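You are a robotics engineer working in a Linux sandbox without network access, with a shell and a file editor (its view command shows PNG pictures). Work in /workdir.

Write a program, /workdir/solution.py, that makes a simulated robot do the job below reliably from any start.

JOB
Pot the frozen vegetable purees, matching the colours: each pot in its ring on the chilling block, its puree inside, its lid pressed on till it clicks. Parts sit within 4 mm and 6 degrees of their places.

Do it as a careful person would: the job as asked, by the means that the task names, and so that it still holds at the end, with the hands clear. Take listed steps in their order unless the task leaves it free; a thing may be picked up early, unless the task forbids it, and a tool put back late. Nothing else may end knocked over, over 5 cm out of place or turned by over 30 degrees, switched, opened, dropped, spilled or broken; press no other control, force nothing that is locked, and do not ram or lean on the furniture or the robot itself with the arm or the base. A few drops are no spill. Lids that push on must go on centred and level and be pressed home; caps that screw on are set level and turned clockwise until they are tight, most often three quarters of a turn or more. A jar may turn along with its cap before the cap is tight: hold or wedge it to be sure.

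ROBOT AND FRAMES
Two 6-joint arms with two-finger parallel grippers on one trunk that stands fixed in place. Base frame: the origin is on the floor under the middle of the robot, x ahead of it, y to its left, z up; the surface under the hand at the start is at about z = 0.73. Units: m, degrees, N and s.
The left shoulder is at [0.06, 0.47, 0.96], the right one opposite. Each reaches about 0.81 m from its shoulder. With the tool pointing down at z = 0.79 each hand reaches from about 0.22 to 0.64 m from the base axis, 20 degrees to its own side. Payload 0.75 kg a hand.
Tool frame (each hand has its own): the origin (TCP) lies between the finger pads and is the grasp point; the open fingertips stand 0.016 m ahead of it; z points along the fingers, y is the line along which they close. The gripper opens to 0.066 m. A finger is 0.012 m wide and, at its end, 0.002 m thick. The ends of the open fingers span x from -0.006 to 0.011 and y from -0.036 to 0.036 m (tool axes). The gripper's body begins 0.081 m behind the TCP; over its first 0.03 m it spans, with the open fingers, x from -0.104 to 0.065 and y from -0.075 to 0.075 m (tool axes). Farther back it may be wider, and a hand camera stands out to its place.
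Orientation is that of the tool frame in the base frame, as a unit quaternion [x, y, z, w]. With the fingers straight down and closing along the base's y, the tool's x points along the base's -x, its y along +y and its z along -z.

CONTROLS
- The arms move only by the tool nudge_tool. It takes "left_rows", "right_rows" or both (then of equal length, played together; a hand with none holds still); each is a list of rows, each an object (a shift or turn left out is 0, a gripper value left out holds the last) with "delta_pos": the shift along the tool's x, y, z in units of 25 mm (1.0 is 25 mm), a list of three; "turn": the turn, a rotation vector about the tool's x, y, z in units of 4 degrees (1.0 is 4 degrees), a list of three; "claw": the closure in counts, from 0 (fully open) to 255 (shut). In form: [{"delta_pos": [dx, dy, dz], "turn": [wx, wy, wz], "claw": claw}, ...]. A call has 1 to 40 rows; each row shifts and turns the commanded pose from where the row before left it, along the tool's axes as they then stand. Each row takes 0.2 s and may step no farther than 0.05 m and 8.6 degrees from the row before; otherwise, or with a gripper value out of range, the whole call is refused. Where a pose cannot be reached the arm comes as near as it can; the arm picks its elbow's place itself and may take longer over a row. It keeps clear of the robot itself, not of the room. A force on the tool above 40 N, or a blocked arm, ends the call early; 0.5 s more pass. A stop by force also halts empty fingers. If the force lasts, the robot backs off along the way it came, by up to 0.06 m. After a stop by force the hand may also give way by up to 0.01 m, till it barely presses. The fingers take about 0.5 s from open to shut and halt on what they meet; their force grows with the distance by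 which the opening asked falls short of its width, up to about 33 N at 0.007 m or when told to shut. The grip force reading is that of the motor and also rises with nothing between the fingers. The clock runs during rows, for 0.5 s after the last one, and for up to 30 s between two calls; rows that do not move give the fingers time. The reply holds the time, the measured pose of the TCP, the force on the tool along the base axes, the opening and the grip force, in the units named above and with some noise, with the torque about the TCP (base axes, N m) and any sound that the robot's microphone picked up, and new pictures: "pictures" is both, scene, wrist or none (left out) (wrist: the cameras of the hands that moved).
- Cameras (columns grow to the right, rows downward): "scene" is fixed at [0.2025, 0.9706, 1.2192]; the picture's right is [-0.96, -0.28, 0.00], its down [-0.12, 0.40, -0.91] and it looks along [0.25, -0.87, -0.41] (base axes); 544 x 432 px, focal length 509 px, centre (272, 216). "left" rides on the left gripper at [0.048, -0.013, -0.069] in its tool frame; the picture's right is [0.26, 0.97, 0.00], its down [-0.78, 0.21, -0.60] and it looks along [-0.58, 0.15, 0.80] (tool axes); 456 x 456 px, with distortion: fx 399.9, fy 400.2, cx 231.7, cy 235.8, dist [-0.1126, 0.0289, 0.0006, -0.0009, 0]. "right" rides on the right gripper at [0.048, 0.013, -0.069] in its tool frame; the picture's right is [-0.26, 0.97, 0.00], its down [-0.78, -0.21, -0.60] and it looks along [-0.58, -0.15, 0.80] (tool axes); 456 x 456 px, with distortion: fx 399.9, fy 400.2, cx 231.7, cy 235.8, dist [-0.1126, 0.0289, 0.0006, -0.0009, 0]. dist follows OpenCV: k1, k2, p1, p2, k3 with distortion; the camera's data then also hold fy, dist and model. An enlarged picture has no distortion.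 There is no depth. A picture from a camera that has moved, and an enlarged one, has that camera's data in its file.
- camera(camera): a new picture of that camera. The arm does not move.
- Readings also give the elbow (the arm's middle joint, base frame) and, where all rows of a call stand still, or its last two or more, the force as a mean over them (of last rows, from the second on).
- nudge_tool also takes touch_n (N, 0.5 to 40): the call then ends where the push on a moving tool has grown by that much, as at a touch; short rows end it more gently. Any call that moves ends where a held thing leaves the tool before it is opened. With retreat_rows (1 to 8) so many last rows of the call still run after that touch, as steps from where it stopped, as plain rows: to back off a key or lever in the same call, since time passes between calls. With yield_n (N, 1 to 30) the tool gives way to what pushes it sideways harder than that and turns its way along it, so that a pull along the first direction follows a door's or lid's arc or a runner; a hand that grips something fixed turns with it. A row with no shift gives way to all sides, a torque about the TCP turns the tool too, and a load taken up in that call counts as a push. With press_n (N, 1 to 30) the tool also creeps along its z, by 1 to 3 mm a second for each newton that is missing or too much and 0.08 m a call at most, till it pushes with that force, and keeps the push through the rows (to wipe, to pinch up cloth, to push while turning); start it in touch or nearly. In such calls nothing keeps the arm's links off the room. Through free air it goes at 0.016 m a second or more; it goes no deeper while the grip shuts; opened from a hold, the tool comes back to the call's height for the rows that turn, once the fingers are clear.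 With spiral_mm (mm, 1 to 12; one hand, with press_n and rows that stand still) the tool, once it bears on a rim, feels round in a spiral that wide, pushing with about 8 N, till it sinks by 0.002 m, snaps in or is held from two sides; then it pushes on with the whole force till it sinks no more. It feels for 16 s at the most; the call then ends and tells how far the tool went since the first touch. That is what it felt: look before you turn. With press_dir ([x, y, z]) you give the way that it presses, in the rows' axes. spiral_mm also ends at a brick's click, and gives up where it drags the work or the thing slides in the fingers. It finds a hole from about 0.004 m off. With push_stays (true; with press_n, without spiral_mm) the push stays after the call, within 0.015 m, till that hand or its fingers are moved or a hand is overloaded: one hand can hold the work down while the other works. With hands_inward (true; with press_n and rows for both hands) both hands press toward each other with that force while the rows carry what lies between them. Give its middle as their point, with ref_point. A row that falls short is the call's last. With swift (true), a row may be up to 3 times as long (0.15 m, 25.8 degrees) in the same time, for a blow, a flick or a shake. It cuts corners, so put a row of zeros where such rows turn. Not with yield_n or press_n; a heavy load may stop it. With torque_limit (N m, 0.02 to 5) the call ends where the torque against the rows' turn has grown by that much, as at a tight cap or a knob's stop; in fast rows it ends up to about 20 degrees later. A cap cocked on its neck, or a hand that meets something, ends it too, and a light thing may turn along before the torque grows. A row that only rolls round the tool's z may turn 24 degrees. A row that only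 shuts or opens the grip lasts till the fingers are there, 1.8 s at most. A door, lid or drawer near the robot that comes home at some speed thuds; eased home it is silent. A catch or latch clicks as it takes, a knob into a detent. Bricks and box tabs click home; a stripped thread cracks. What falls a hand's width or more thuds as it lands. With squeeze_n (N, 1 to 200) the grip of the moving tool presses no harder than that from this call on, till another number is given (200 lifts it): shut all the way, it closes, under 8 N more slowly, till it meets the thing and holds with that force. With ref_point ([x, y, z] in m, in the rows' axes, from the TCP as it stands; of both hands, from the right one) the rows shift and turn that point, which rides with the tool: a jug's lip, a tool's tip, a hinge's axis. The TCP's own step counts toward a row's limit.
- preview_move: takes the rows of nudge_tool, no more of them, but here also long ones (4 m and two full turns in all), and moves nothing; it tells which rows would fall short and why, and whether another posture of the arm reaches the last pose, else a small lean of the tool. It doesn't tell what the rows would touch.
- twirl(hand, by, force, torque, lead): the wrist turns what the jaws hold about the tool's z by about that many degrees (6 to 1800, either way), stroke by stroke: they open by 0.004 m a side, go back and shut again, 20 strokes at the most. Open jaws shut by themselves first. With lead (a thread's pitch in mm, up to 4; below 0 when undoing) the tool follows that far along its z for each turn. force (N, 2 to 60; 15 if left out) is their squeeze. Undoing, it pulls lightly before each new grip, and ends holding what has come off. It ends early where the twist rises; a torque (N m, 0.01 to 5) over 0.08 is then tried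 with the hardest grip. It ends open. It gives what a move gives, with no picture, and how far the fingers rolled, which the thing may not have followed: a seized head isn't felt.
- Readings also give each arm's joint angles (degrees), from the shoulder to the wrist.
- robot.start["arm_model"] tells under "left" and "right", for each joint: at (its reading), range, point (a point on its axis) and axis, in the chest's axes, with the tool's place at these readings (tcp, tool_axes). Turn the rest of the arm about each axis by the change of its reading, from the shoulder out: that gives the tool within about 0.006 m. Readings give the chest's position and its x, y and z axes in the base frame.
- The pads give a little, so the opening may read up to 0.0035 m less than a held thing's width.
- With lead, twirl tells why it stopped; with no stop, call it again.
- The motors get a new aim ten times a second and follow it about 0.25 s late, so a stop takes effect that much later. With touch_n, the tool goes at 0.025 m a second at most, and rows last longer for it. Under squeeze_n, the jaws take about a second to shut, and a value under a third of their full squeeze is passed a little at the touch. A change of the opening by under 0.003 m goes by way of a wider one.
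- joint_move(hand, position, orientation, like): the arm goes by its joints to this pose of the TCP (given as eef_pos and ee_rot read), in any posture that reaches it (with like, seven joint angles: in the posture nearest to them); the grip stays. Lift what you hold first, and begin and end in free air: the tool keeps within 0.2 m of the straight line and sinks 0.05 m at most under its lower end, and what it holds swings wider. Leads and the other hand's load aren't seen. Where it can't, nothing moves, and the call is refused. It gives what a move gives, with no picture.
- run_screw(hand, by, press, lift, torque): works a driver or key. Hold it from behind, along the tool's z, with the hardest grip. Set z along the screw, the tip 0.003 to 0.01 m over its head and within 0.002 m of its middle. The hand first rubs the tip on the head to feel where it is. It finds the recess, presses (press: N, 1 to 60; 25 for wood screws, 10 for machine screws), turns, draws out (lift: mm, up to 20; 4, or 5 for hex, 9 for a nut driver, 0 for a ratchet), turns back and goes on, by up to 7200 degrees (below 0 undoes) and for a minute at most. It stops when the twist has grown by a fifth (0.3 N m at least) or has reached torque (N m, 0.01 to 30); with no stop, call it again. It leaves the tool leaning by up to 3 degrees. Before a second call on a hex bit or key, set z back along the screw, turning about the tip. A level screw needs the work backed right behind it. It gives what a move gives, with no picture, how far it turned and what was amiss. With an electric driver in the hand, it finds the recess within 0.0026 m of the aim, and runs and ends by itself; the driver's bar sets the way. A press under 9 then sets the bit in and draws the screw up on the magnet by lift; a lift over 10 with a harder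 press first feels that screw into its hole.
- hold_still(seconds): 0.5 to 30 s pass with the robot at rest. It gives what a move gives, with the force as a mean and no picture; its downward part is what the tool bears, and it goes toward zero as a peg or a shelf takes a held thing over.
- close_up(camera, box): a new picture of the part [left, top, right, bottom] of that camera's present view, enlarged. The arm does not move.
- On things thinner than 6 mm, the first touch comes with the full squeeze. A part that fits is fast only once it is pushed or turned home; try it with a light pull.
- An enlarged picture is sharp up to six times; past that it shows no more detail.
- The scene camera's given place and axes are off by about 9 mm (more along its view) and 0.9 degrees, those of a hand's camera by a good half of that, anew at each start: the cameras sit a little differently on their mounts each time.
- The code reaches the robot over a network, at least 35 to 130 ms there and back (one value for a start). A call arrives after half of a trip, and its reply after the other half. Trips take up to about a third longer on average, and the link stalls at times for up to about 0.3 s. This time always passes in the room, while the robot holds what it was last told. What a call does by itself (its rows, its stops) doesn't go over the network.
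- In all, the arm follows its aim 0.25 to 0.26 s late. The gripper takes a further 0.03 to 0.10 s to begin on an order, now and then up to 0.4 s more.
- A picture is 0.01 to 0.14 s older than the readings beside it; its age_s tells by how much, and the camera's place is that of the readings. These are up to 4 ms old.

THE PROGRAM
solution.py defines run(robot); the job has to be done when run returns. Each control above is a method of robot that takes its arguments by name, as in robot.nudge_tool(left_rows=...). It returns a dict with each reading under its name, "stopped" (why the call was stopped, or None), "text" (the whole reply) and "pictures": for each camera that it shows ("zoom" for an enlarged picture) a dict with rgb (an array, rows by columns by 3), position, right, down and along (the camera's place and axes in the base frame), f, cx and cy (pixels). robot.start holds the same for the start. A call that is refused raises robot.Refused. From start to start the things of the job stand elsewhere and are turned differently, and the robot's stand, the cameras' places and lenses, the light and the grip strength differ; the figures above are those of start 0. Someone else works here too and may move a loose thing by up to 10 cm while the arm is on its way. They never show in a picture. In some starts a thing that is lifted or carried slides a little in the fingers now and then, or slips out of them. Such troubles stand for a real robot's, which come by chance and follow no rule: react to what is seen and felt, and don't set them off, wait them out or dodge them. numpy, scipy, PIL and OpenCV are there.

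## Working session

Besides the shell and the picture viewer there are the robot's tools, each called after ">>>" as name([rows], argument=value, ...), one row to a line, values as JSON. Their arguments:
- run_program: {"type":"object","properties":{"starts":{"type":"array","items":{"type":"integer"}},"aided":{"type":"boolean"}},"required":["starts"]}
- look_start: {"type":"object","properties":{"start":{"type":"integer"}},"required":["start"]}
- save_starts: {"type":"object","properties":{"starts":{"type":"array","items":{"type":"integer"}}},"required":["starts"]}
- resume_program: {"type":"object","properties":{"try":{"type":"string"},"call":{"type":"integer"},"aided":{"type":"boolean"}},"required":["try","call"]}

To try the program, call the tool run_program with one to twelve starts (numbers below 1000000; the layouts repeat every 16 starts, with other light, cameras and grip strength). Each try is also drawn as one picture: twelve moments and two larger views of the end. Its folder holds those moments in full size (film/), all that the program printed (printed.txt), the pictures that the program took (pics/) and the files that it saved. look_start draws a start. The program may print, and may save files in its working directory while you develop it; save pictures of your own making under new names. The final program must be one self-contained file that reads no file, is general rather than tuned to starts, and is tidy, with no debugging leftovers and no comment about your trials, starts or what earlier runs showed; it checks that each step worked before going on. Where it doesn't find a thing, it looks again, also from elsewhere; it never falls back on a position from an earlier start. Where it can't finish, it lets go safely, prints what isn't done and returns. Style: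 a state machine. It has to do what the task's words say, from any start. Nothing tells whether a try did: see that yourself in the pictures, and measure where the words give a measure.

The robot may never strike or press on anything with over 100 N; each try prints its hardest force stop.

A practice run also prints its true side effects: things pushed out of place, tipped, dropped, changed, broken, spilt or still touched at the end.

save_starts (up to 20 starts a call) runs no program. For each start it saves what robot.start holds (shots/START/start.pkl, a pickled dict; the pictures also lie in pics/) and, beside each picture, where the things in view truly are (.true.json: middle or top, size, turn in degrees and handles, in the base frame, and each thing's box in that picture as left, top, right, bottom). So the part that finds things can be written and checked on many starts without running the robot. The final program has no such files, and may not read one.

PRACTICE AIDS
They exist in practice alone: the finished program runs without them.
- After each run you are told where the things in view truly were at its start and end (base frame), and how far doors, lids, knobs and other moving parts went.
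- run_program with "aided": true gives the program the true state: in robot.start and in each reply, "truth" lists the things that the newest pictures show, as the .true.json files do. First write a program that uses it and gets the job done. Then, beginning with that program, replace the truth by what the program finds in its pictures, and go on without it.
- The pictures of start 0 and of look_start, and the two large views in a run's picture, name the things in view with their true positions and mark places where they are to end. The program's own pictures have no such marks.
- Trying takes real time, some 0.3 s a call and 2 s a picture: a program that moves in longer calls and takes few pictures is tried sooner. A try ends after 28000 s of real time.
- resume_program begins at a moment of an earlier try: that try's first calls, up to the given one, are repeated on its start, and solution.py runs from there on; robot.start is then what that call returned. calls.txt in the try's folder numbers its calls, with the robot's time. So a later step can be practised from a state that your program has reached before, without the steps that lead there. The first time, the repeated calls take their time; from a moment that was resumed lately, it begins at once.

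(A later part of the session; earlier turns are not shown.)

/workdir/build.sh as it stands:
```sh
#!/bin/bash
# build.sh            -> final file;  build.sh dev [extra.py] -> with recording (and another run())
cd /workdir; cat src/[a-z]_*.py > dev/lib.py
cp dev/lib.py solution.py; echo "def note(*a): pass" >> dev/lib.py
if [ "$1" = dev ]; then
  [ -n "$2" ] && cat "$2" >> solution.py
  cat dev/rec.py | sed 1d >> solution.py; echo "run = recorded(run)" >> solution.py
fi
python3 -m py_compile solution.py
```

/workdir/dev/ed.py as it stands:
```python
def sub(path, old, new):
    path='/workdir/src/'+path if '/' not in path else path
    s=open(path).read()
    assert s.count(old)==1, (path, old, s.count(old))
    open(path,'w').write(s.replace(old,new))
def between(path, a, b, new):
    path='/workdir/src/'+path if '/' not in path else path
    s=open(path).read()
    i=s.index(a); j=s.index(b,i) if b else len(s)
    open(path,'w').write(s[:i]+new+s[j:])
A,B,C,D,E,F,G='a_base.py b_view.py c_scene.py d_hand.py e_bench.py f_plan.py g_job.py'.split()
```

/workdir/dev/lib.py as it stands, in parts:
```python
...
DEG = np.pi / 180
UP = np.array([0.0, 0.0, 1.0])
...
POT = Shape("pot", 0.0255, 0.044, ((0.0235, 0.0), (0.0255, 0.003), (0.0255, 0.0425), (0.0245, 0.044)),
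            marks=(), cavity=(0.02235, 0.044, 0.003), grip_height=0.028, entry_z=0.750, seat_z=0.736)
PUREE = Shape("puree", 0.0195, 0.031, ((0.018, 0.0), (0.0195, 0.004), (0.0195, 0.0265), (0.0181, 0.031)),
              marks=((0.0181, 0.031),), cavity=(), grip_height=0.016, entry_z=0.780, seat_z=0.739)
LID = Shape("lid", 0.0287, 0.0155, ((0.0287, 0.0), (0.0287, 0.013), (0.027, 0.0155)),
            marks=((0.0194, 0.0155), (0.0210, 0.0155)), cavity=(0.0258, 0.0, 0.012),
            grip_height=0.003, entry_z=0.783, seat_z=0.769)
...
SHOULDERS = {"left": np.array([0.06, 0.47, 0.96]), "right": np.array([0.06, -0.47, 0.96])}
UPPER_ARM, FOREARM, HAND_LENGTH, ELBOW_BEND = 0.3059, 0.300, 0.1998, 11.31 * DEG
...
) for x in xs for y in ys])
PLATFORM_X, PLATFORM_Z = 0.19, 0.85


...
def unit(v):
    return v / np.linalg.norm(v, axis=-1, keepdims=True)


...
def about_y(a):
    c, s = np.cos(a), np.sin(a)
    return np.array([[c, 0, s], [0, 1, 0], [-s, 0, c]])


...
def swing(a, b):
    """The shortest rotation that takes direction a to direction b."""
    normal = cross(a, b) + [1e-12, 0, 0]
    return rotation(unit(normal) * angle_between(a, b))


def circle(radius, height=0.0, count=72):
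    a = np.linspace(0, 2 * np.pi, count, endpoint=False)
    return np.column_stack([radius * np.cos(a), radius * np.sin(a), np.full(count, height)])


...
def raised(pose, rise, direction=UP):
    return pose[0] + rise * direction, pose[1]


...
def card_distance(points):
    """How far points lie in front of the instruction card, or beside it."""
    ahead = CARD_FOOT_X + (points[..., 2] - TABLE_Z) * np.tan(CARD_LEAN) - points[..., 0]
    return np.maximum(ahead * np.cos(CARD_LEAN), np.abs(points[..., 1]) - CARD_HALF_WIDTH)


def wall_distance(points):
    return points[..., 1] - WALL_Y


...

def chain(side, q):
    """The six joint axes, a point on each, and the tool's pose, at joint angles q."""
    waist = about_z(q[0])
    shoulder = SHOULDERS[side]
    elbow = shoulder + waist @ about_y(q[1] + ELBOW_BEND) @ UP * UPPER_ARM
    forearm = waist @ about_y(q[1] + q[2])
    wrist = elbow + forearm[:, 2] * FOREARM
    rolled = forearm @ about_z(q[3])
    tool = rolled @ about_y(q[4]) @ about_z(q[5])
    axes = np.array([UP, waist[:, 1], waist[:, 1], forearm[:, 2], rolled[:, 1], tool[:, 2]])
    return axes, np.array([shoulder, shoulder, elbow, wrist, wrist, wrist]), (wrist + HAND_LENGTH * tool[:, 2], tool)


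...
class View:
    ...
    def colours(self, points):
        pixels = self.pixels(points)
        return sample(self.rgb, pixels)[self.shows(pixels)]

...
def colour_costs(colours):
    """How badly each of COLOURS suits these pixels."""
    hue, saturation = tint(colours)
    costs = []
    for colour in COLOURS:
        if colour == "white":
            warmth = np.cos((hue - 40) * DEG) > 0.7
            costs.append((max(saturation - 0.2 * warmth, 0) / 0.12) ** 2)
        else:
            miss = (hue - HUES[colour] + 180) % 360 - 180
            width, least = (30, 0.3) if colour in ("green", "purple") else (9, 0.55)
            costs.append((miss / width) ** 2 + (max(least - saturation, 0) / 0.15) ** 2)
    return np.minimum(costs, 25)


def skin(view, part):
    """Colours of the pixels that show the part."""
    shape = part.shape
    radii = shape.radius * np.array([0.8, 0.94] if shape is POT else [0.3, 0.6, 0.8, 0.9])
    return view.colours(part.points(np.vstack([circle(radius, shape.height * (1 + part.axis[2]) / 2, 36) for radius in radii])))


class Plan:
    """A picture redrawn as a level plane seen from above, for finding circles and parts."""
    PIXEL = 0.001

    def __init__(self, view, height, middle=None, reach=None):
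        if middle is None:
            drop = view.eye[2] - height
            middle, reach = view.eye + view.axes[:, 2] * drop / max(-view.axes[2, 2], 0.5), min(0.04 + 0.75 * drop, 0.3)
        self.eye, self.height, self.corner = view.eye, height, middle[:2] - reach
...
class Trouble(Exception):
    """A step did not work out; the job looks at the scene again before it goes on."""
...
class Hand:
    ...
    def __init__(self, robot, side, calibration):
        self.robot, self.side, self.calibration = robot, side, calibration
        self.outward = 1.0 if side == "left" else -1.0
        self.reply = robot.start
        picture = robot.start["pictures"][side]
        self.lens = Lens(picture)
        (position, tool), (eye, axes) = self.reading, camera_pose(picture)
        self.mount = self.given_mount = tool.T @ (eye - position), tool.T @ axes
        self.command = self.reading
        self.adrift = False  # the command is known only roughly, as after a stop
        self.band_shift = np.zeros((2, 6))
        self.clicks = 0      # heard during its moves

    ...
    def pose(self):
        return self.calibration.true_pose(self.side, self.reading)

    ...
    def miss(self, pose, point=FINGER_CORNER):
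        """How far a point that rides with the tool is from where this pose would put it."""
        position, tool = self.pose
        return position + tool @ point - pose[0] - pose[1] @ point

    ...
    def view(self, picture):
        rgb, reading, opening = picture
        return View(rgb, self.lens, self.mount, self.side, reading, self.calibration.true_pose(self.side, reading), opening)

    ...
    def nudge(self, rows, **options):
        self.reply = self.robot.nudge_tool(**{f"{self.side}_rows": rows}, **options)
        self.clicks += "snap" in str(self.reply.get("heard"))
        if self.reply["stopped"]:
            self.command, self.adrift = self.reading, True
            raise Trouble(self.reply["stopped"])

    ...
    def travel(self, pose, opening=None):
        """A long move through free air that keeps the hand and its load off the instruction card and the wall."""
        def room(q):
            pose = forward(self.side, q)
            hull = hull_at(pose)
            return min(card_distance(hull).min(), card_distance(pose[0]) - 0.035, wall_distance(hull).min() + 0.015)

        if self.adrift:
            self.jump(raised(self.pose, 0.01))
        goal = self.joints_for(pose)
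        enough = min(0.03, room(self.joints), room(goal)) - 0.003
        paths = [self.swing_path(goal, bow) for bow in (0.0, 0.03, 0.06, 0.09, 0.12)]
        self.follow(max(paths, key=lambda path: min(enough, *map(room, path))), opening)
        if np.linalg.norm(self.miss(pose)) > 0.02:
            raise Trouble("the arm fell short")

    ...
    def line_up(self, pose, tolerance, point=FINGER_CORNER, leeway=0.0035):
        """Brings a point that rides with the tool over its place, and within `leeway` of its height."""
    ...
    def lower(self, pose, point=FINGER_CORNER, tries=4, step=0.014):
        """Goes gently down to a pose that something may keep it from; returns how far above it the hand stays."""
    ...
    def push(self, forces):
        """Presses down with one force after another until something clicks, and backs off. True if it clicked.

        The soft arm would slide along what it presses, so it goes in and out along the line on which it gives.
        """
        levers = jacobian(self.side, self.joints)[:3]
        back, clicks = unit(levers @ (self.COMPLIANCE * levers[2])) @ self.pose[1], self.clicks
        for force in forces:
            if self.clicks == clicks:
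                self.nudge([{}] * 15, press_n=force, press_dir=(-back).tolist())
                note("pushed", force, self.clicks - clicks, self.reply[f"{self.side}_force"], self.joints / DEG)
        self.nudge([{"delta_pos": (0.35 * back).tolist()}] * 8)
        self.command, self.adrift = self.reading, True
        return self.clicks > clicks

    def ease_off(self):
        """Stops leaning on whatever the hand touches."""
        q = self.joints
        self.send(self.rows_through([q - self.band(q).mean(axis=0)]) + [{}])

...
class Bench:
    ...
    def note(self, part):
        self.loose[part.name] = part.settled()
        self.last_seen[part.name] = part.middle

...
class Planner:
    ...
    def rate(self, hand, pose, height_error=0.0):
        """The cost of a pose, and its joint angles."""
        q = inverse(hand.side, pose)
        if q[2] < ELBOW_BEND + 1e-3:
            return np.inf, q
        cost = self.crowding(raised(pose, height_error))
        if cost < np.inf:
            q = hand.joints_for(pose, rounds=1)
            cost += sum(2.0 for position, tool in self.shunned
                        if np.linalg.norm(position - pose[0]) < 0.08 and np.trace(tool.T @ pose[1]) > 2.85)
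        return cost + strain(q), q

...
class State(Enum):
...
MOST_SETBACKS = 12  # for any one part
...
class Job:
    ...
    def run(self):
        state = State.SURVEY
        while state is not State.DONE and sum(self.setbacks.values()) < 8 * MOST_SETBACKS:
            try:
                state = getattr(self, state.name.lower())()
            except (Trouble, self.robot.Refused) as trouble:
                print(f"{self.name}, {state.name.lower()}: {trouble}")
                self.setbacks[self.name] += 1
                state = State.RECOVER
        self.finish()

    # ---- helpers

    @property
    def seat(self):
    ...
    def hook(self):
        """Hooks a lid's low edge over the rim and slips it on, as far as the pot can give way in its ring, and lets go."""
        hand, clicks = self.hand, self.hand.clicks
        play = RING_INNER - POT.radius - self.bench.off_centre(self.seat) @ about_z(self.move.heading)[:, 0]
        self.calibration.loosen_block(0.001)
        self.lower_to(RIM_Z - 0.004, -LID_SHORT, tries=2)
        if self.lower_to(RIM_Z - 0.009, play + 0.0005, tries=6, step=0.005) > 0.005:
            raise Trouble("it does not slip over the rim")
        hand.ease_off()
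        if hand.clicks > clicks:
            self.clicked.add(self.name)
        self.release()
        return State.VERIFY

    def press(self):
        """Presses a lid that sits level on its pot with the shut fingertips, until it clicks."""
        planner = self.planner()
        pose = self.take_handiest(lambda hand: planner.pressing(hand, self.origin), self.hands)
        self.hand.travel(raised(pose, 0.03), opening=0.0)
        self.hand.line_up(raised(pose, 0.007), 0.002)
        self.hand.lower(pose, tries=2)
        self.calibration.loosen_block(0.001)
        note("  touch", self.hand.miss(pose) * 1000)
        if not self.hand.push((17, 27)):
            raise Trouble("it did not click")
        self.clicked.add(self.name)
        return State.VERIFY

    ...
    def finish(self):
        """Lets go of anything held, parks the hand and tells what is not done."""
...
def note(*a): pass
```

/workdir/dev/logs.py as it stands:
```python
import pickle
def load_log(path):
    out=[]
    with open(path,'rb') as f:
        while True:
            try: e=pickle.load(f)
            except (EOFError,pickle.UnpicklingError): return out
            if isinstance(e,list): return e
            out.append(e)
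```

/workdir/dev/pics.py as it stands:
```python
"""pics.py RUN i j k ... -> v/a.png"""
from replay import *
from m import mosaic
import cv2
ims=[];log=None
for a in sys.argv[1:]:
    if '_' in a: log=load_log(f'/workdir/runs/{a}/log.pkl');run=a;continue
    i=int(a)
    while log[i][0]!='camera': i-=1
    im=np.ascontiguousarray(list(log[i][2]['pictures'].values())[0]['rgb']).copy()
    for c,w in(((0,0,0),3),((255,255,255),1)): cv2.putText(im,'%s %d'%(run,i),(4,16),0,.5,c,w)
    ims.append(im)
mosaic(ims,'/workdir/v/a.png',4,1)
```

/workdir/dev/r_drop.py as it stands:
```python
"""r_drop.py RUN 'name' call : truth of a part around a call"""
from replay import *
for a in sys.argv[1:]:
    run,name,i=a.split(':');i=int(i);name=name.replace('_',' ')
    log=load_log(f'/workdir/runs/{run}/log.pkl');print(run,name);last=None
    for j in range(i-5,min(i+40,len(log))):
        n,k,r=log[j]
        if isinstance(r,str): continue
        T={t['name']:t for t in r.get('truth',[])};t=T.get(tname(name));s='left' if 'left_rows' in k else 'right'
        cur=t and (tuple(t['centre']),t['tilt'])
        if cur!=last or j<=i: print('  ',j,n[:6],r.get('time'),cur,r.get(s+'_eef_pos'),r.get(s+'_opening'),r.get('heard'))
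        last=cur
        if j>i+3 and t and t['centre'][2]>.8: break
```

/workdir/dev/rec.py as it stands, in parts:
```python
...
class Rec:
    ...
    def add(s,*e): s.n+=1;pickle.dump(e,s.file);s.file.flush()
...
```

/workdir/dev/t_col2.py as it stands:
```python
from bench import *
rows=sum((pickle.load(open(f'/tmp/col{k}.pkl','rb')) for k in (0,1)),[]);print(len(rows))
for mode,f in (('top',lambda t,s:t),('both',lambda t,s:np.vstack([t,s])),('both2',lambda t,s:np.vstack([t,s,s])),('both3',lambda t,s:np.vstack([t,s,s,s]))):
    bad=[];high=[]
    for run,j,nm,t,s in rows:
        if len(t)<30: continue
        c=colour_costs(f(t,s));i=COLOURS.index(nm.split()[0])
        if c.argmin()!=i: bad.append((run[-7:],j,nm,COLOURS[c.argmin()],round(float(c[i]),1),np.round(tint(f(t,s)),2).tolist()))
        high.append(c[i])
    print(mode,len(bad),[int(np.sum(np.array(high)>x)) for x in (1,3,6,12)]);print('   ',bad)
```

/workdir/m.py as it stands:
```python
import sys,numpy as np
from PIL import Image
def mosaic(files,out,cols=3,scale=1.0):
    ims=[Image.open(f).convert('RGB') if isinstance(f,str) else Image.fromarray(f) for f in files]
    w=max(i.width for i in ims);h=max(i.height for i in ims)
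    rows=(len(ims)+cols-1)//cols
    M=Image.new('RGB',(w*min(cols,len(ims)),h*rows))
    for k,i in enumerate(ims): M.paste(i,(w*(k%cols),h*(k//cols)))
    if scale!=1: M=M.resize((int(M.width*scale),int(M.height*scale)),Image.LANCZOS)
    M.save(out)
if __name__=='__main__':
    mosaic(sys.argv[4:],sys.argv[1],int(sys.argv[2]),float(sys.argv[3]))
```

```bash
cd /workdir/dev; python3 - <<'E'
from replay import *
import glob
for run in sorted(glob.glob('/workdir/runs/0[12][03468]_*'))[6:]:
    try: log=load_log(f'{run}/log.pkl')
    except Exception: continue
    e=[(r['right_elbow'][1],i,r['right_elbow'][0],r['right_joint angles'][:2],bool(r['stopped'])) for i,(n,k,r) in enumerate(log) if not isinstance(r,str) and 'right_elbow' in r and 'stopped' in r]
    l=[(r['left_elbow'][1],i) for i,(n,k,r) in enumerate(log) if not isinstance(r,str) and 'left_elbow' in r]
    if min(e)[0]<-.53: print(run[-11:],sorted(e)[:2],max(l))
E
```

```text
/014_start8 [(-0.536, 93, -0.016, [41.2, -30.5], False), (-0.515, 54, -0.0041, [34.8, -26.1], False)] (0.562, 509)
016_start12 [(-0.576, 320, 0.0141, [66.5, -33.3], False), (-0.5749, 323, 0.0143, [66.3, -33.3], False)] (0.548, 379)
/016_start3 [(-0.576, 630, -0.0081, [57.5, -35.6], False), (-0.514, 650, -0.0329, [25.4, -30.8], False)] (0.5141, 432)
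023_start49 [(-0.571, 296, 0.0181, [67.4, -32.1], True), (-0.571, 297, 0.0181, [67.5, -32.2], False)] (0.5329, 115)
```

```bash
cd /workdir/dev; python3 - <<'E'
from ed import *
# elbow clearance
sub(A,'''def chain(side, q):''','''def elbow_at(side, q):
    out = np.sin(q[1] + ELBOW_BEND)
    return SHOULDERS[side] + UPPER_ARM * np.array([out * np.cos(q[0]), out * np.sin(q[0]), np.cos(q[1] + ELBOW_BEND)])


def chain(side, q):''')
sub(A,'''    shoulder = SHOULDERS[side]
    elbow = shoulder + waist @ about_y(q[1] + ELBOW_BEND) @ UP * UPPER_ARM
''','''    shoulder, elbow = SHOULDERS[side], elbow_at(side, q)
''')
sub(A,"PLATFORM_X, PLATFORM_Z = 0.19, 0.85\n","ELBOW_ROOM = 0.092\nPLATFORM_X, PLATFORM_Z = 0.19, 0.85\n")
sub(F,"        if q[2] < ELBOW_BEND + 1e-3:","        if q[2] < ELBOW_BEND + 1e-3 or wall_distance(elbow_at(hand.side, q)) < ELBOW_ROOM:")
sub(D,'''"""A long move through free air that keeps the hand and its load off the instruction card and the wall."""''','''"""A long move through free air that keeps the arm and its load off the instruction card and the wall."""''')
sub(D,'''            return min(card_distance(hull).min(), card_distance(pose[0]) - 0.035, wall_distance(hull).min() + 0.015)''',
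'''            return min(card_distance(hull).min(), card_distance(pose[0]) - 0.035, wall_distance(hull).min() + 0.015,
                       wall_distance(elbow_at(self.side, q)) - ELBOW_ROOM + 0.03)''')
sub(D,"np.linalg.norm(self.miss(pose)) > 0.02:","np.linalg.norm(self.miss(pose)) > 0.03:")
# clicks
sub(G,'''        while state is not State.DONE and sum(self.setbacks.values()) < 8 * MOST_SETBACKS:
            try:''','''        while state is not State.DONE and sum(self.setbacks.values()) < 8 * MOST_SETBACKS:
            try:''')
sub(G,'''                state = State.RECOVER
        self.finish()''','''                state = State.RECOVER
            for hand in self.hands:
                if hand.clicked and self.shape is LID:
                    self.clicked.add(self.name)
                hand.clicked = False
        self.finish()''')
sub(D,"        self.clicks = 0      # heard during its moves","        self.clicked = False  # heard during its moves in the present step")
sub(D,"        self.adrift = False  # the command","        self.adrift = False   # the command")
sub(D,'''        self.clicks += "snap" in str(self.reply.get("heard"))''','''        self.clicked |= "snap" in str(self.reply.get("heard"))''')
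sub(D,'''until something clicks, and backs off. True if it clicked.''','''until something clicks, and backs off.''')
sub(D,'''        back, clicks = unit(levers @ (self.COMPLIANCE * levers[2])) @ self.pose[1], self.clicks''','''        back = unit(levers @ (self.COMPLIANCE * levers[2])) @ self.pose[1]''')
sub(D,"            if self.clicks == clicks:","            if not self.clicked:")
sub(D,'''note("pushed", force, self.clicks - clicks,''','''note("pushed", force, self.clicked,''')
sub(D,"        return self.clicks > clicks\n","")
sub(G,"        hand, clicks = self.hand, self.hand.clicks\n","")
sub(G,'''        hand.ease_off()
        if hand.clicks > clicks:
            self.clicked.add(self.name)
''','''        self.hand.ease_off()
''')
sub(G,'''        if not self.hand.push((17, 27)):
            raise Trouble("it did not click")
        self.clicked.add(self.name)
''','''        self.hand.push((17, 27))
        if not self.hand.clicked:
            raise Trouble("it did not click")
''')
# colours
sub(C,"warmth = np.cos((hue - 40) * DEG) > 0.7","warmth = 17 < hue < 60")
between(C,"def skin(view, part):","class Plan:",'''def skin(view, part):
    """Colours of the pixels that show the part's upper end and, since a puree's top may glare, its side."""
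    shape, eye = part.shape, (view.eye - part.foot) @ swing(UP, part.axis)
    radii = shape.radius * np.array([0.8, 0.94] if shape is POT else [0.3, 0.6, 0.8, 0.9])
    points = np.vstack([circle(radius, shape.height * (eye[2] > 0), 36) for radius in radii])
    if shape is PUREE:
        side = np.vstack([circle(shape.radius, shape.height * share, 36) for share in (0.45, 0.6, 0.75)])
        points = np.vstack([points, side[side[:, :2] @ eye[:2] > 0.25 * shape.radius * abs(eye[2])]])
    return view.colours(part.points(points))


''')
E
cd ..; ./build.sh dev; python3 dev/check.py dev/lib.py; cd dev; python3 t_col2.py | head -2 | cut -c1-1500; export OMP_NUM_THREADS=1; (python3 b_surv.py lib.py new0 4 1) & (python3 b_surv.py lib.py new1 4 2); wait
```

```text
undefined set()
unused ['survey', 'choose', 'search', 'approach', 'grasp', 'carry', 'aim', 'insert', 'hook', 'press', 'set_aside', 'verify', 'recover', 'inspect']
unknown attrs {'joint_move', 'camera', 'nudge_tool', 'Refused'}
2243
top 6 [42, 4, 0, 0]
new1 {'pot': '6/139', 'puree': '5/186', 'lid': '0/111'} wrong 21 tiltbad/q [0.075, 0.873] {'ok': 184, 'extra': 2, 'bad': 1} 206 s
new0 {'pot': '4/159', 'puree': '5/205', 'lid': '0/81'} wrong 22 tiltbad/q [0.023, 0.867] {'ok': 180, 'extra': 15, 'bad': 1} 207 s
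```

```bash
cd /workdir/dev; python3 - <<'E'
from ed import *
sub(G,'''        self.hand.line_up(raised(pose, 0.007), 0.002)
        self.hand.lower(pose, tries=2)''','''        self.hand.line_up(raised(pose, 0.008), 0.002)
        self.hand.lower(raised(pose, 0.002), tries=2)''')
E
cd ..; ./build.sh dev; python3 dev/r_drop.py 023_start52:purple_puree:327 023_start54:purple_pot:149 023_start63:red_pot:49 | cut -c1-150; python3 dev/pics.py 023_start49 550 552 023_start52 323 331 023_start54 144 153 023_start63 47 49
```

```text
023_start52 purple puree
   322 nudge_ 608.2 ((0.37, -0.012, 0.745), 0) [0.3679, -0.0152, 0.8182] 0.0659 None
   323 camera None ((0.37, -0.012, 0.745), 0) None None None
   324 nudge_ 609.9 ((0.383, 0.083, 0.745), 0) [0.3646, -0.0175, 0.7847] 0.0659 None
   325 nudge_ 610.8 ((0.383, 0.083, 0.745), 0) [0.3668, -0.0167, 0.7843] 0.0659 None
   326 nudge_ 612.4 ((0.383, 0.083, 0.745), 0) [0.3669, -0.0169, 0.7617] 0.0659 None
   327 nudge_ 613.8 ((0.383, 0.083, 0.745), 0) [0.3679, -0.0165, 0.7616] 0.0 None
   348 nudge_ 645.4 ((0.384, 0.083, 0.746), 0) [0.3787, 0.0812, 0.7601] 0.0371 None
   349 nudge_ 647.6 ((0.384, 0.082, 0.825), 0) [0.3789, 0.0802, 0.8397] 0.0371 None
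023_start54 purple pot
   144 camera None ((0.268, 0.059, 0.752), 0) None None None
   145 nudge_ 264.8 ((0.285, 0.127, 0.752), 0) [0.2763, 0.0545, 0.8022] 0.066 None
   146 nudge_ 265.7 ((0.285, 0.127, 0.752), 0) [0.2746, 0.0532, 0.7987] 0.066 None
   147 nudge_ 267.3 ((0.285, 0.127, 0.752), 0) [0.2764, 0.0551, 0.7774] 0.066 None
   148 nudge_ 268.3 ((0.285, 0.127, 0.752), 0) [0.2751, 0.0548, 0.7753] 0.066 None
   149 nudge_ 269.7 ((0.285, 0.127, 0.752), 0) [0.2736, 0.0537, 0.7737] 0.0 None
   158 nudge_ 283.6 ((0.285, 0.127, 0.753), 0) [0.288, 0.1166, 0.7724] 0.0496 None
   159 nudge_ 285.8 ((0.285, 0.127, 0.83), 0) [0.2873, 0.1165, 0.8501] 0.0496 None
023_start63 red pot
   44 nudge_ 102.4 ((0.705, 0.481, 0.752), 0) [0.3873, -0.54, 1.0577] 0.066 None
   45 nudge_ 111.0 ((0.705, 0.481, 0.752), 0) [0.569, 0.4996, 0.9388] 0.066 None
   46 nudge_ 116.2 ((0.705, 0.481, 0.752), 0) [0.6829, 0.5172, 0.8729] 0.066 None
   47 camera None ((0.705, 0.481, 0.752), 0) None None None
   48 nudge_ 120.2 ((0.752, 0.458, 0.752), 0) [0.7002, 0.4872, 0.8361] 0.066 None
   49 camera None ((0.752, 0.458, 0.752), 0) None None None
   59 nudge_ 135.1 ((0.753, 0.46, 0.752), 0) [0.7437, 0.4717, 0.7763] 0.0488 None
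   60 nudge_ 137.3 ((0.752, 0.46, 0.827), 1) [0.7425, 0.4712, 0.8519] 0.0488 None
```

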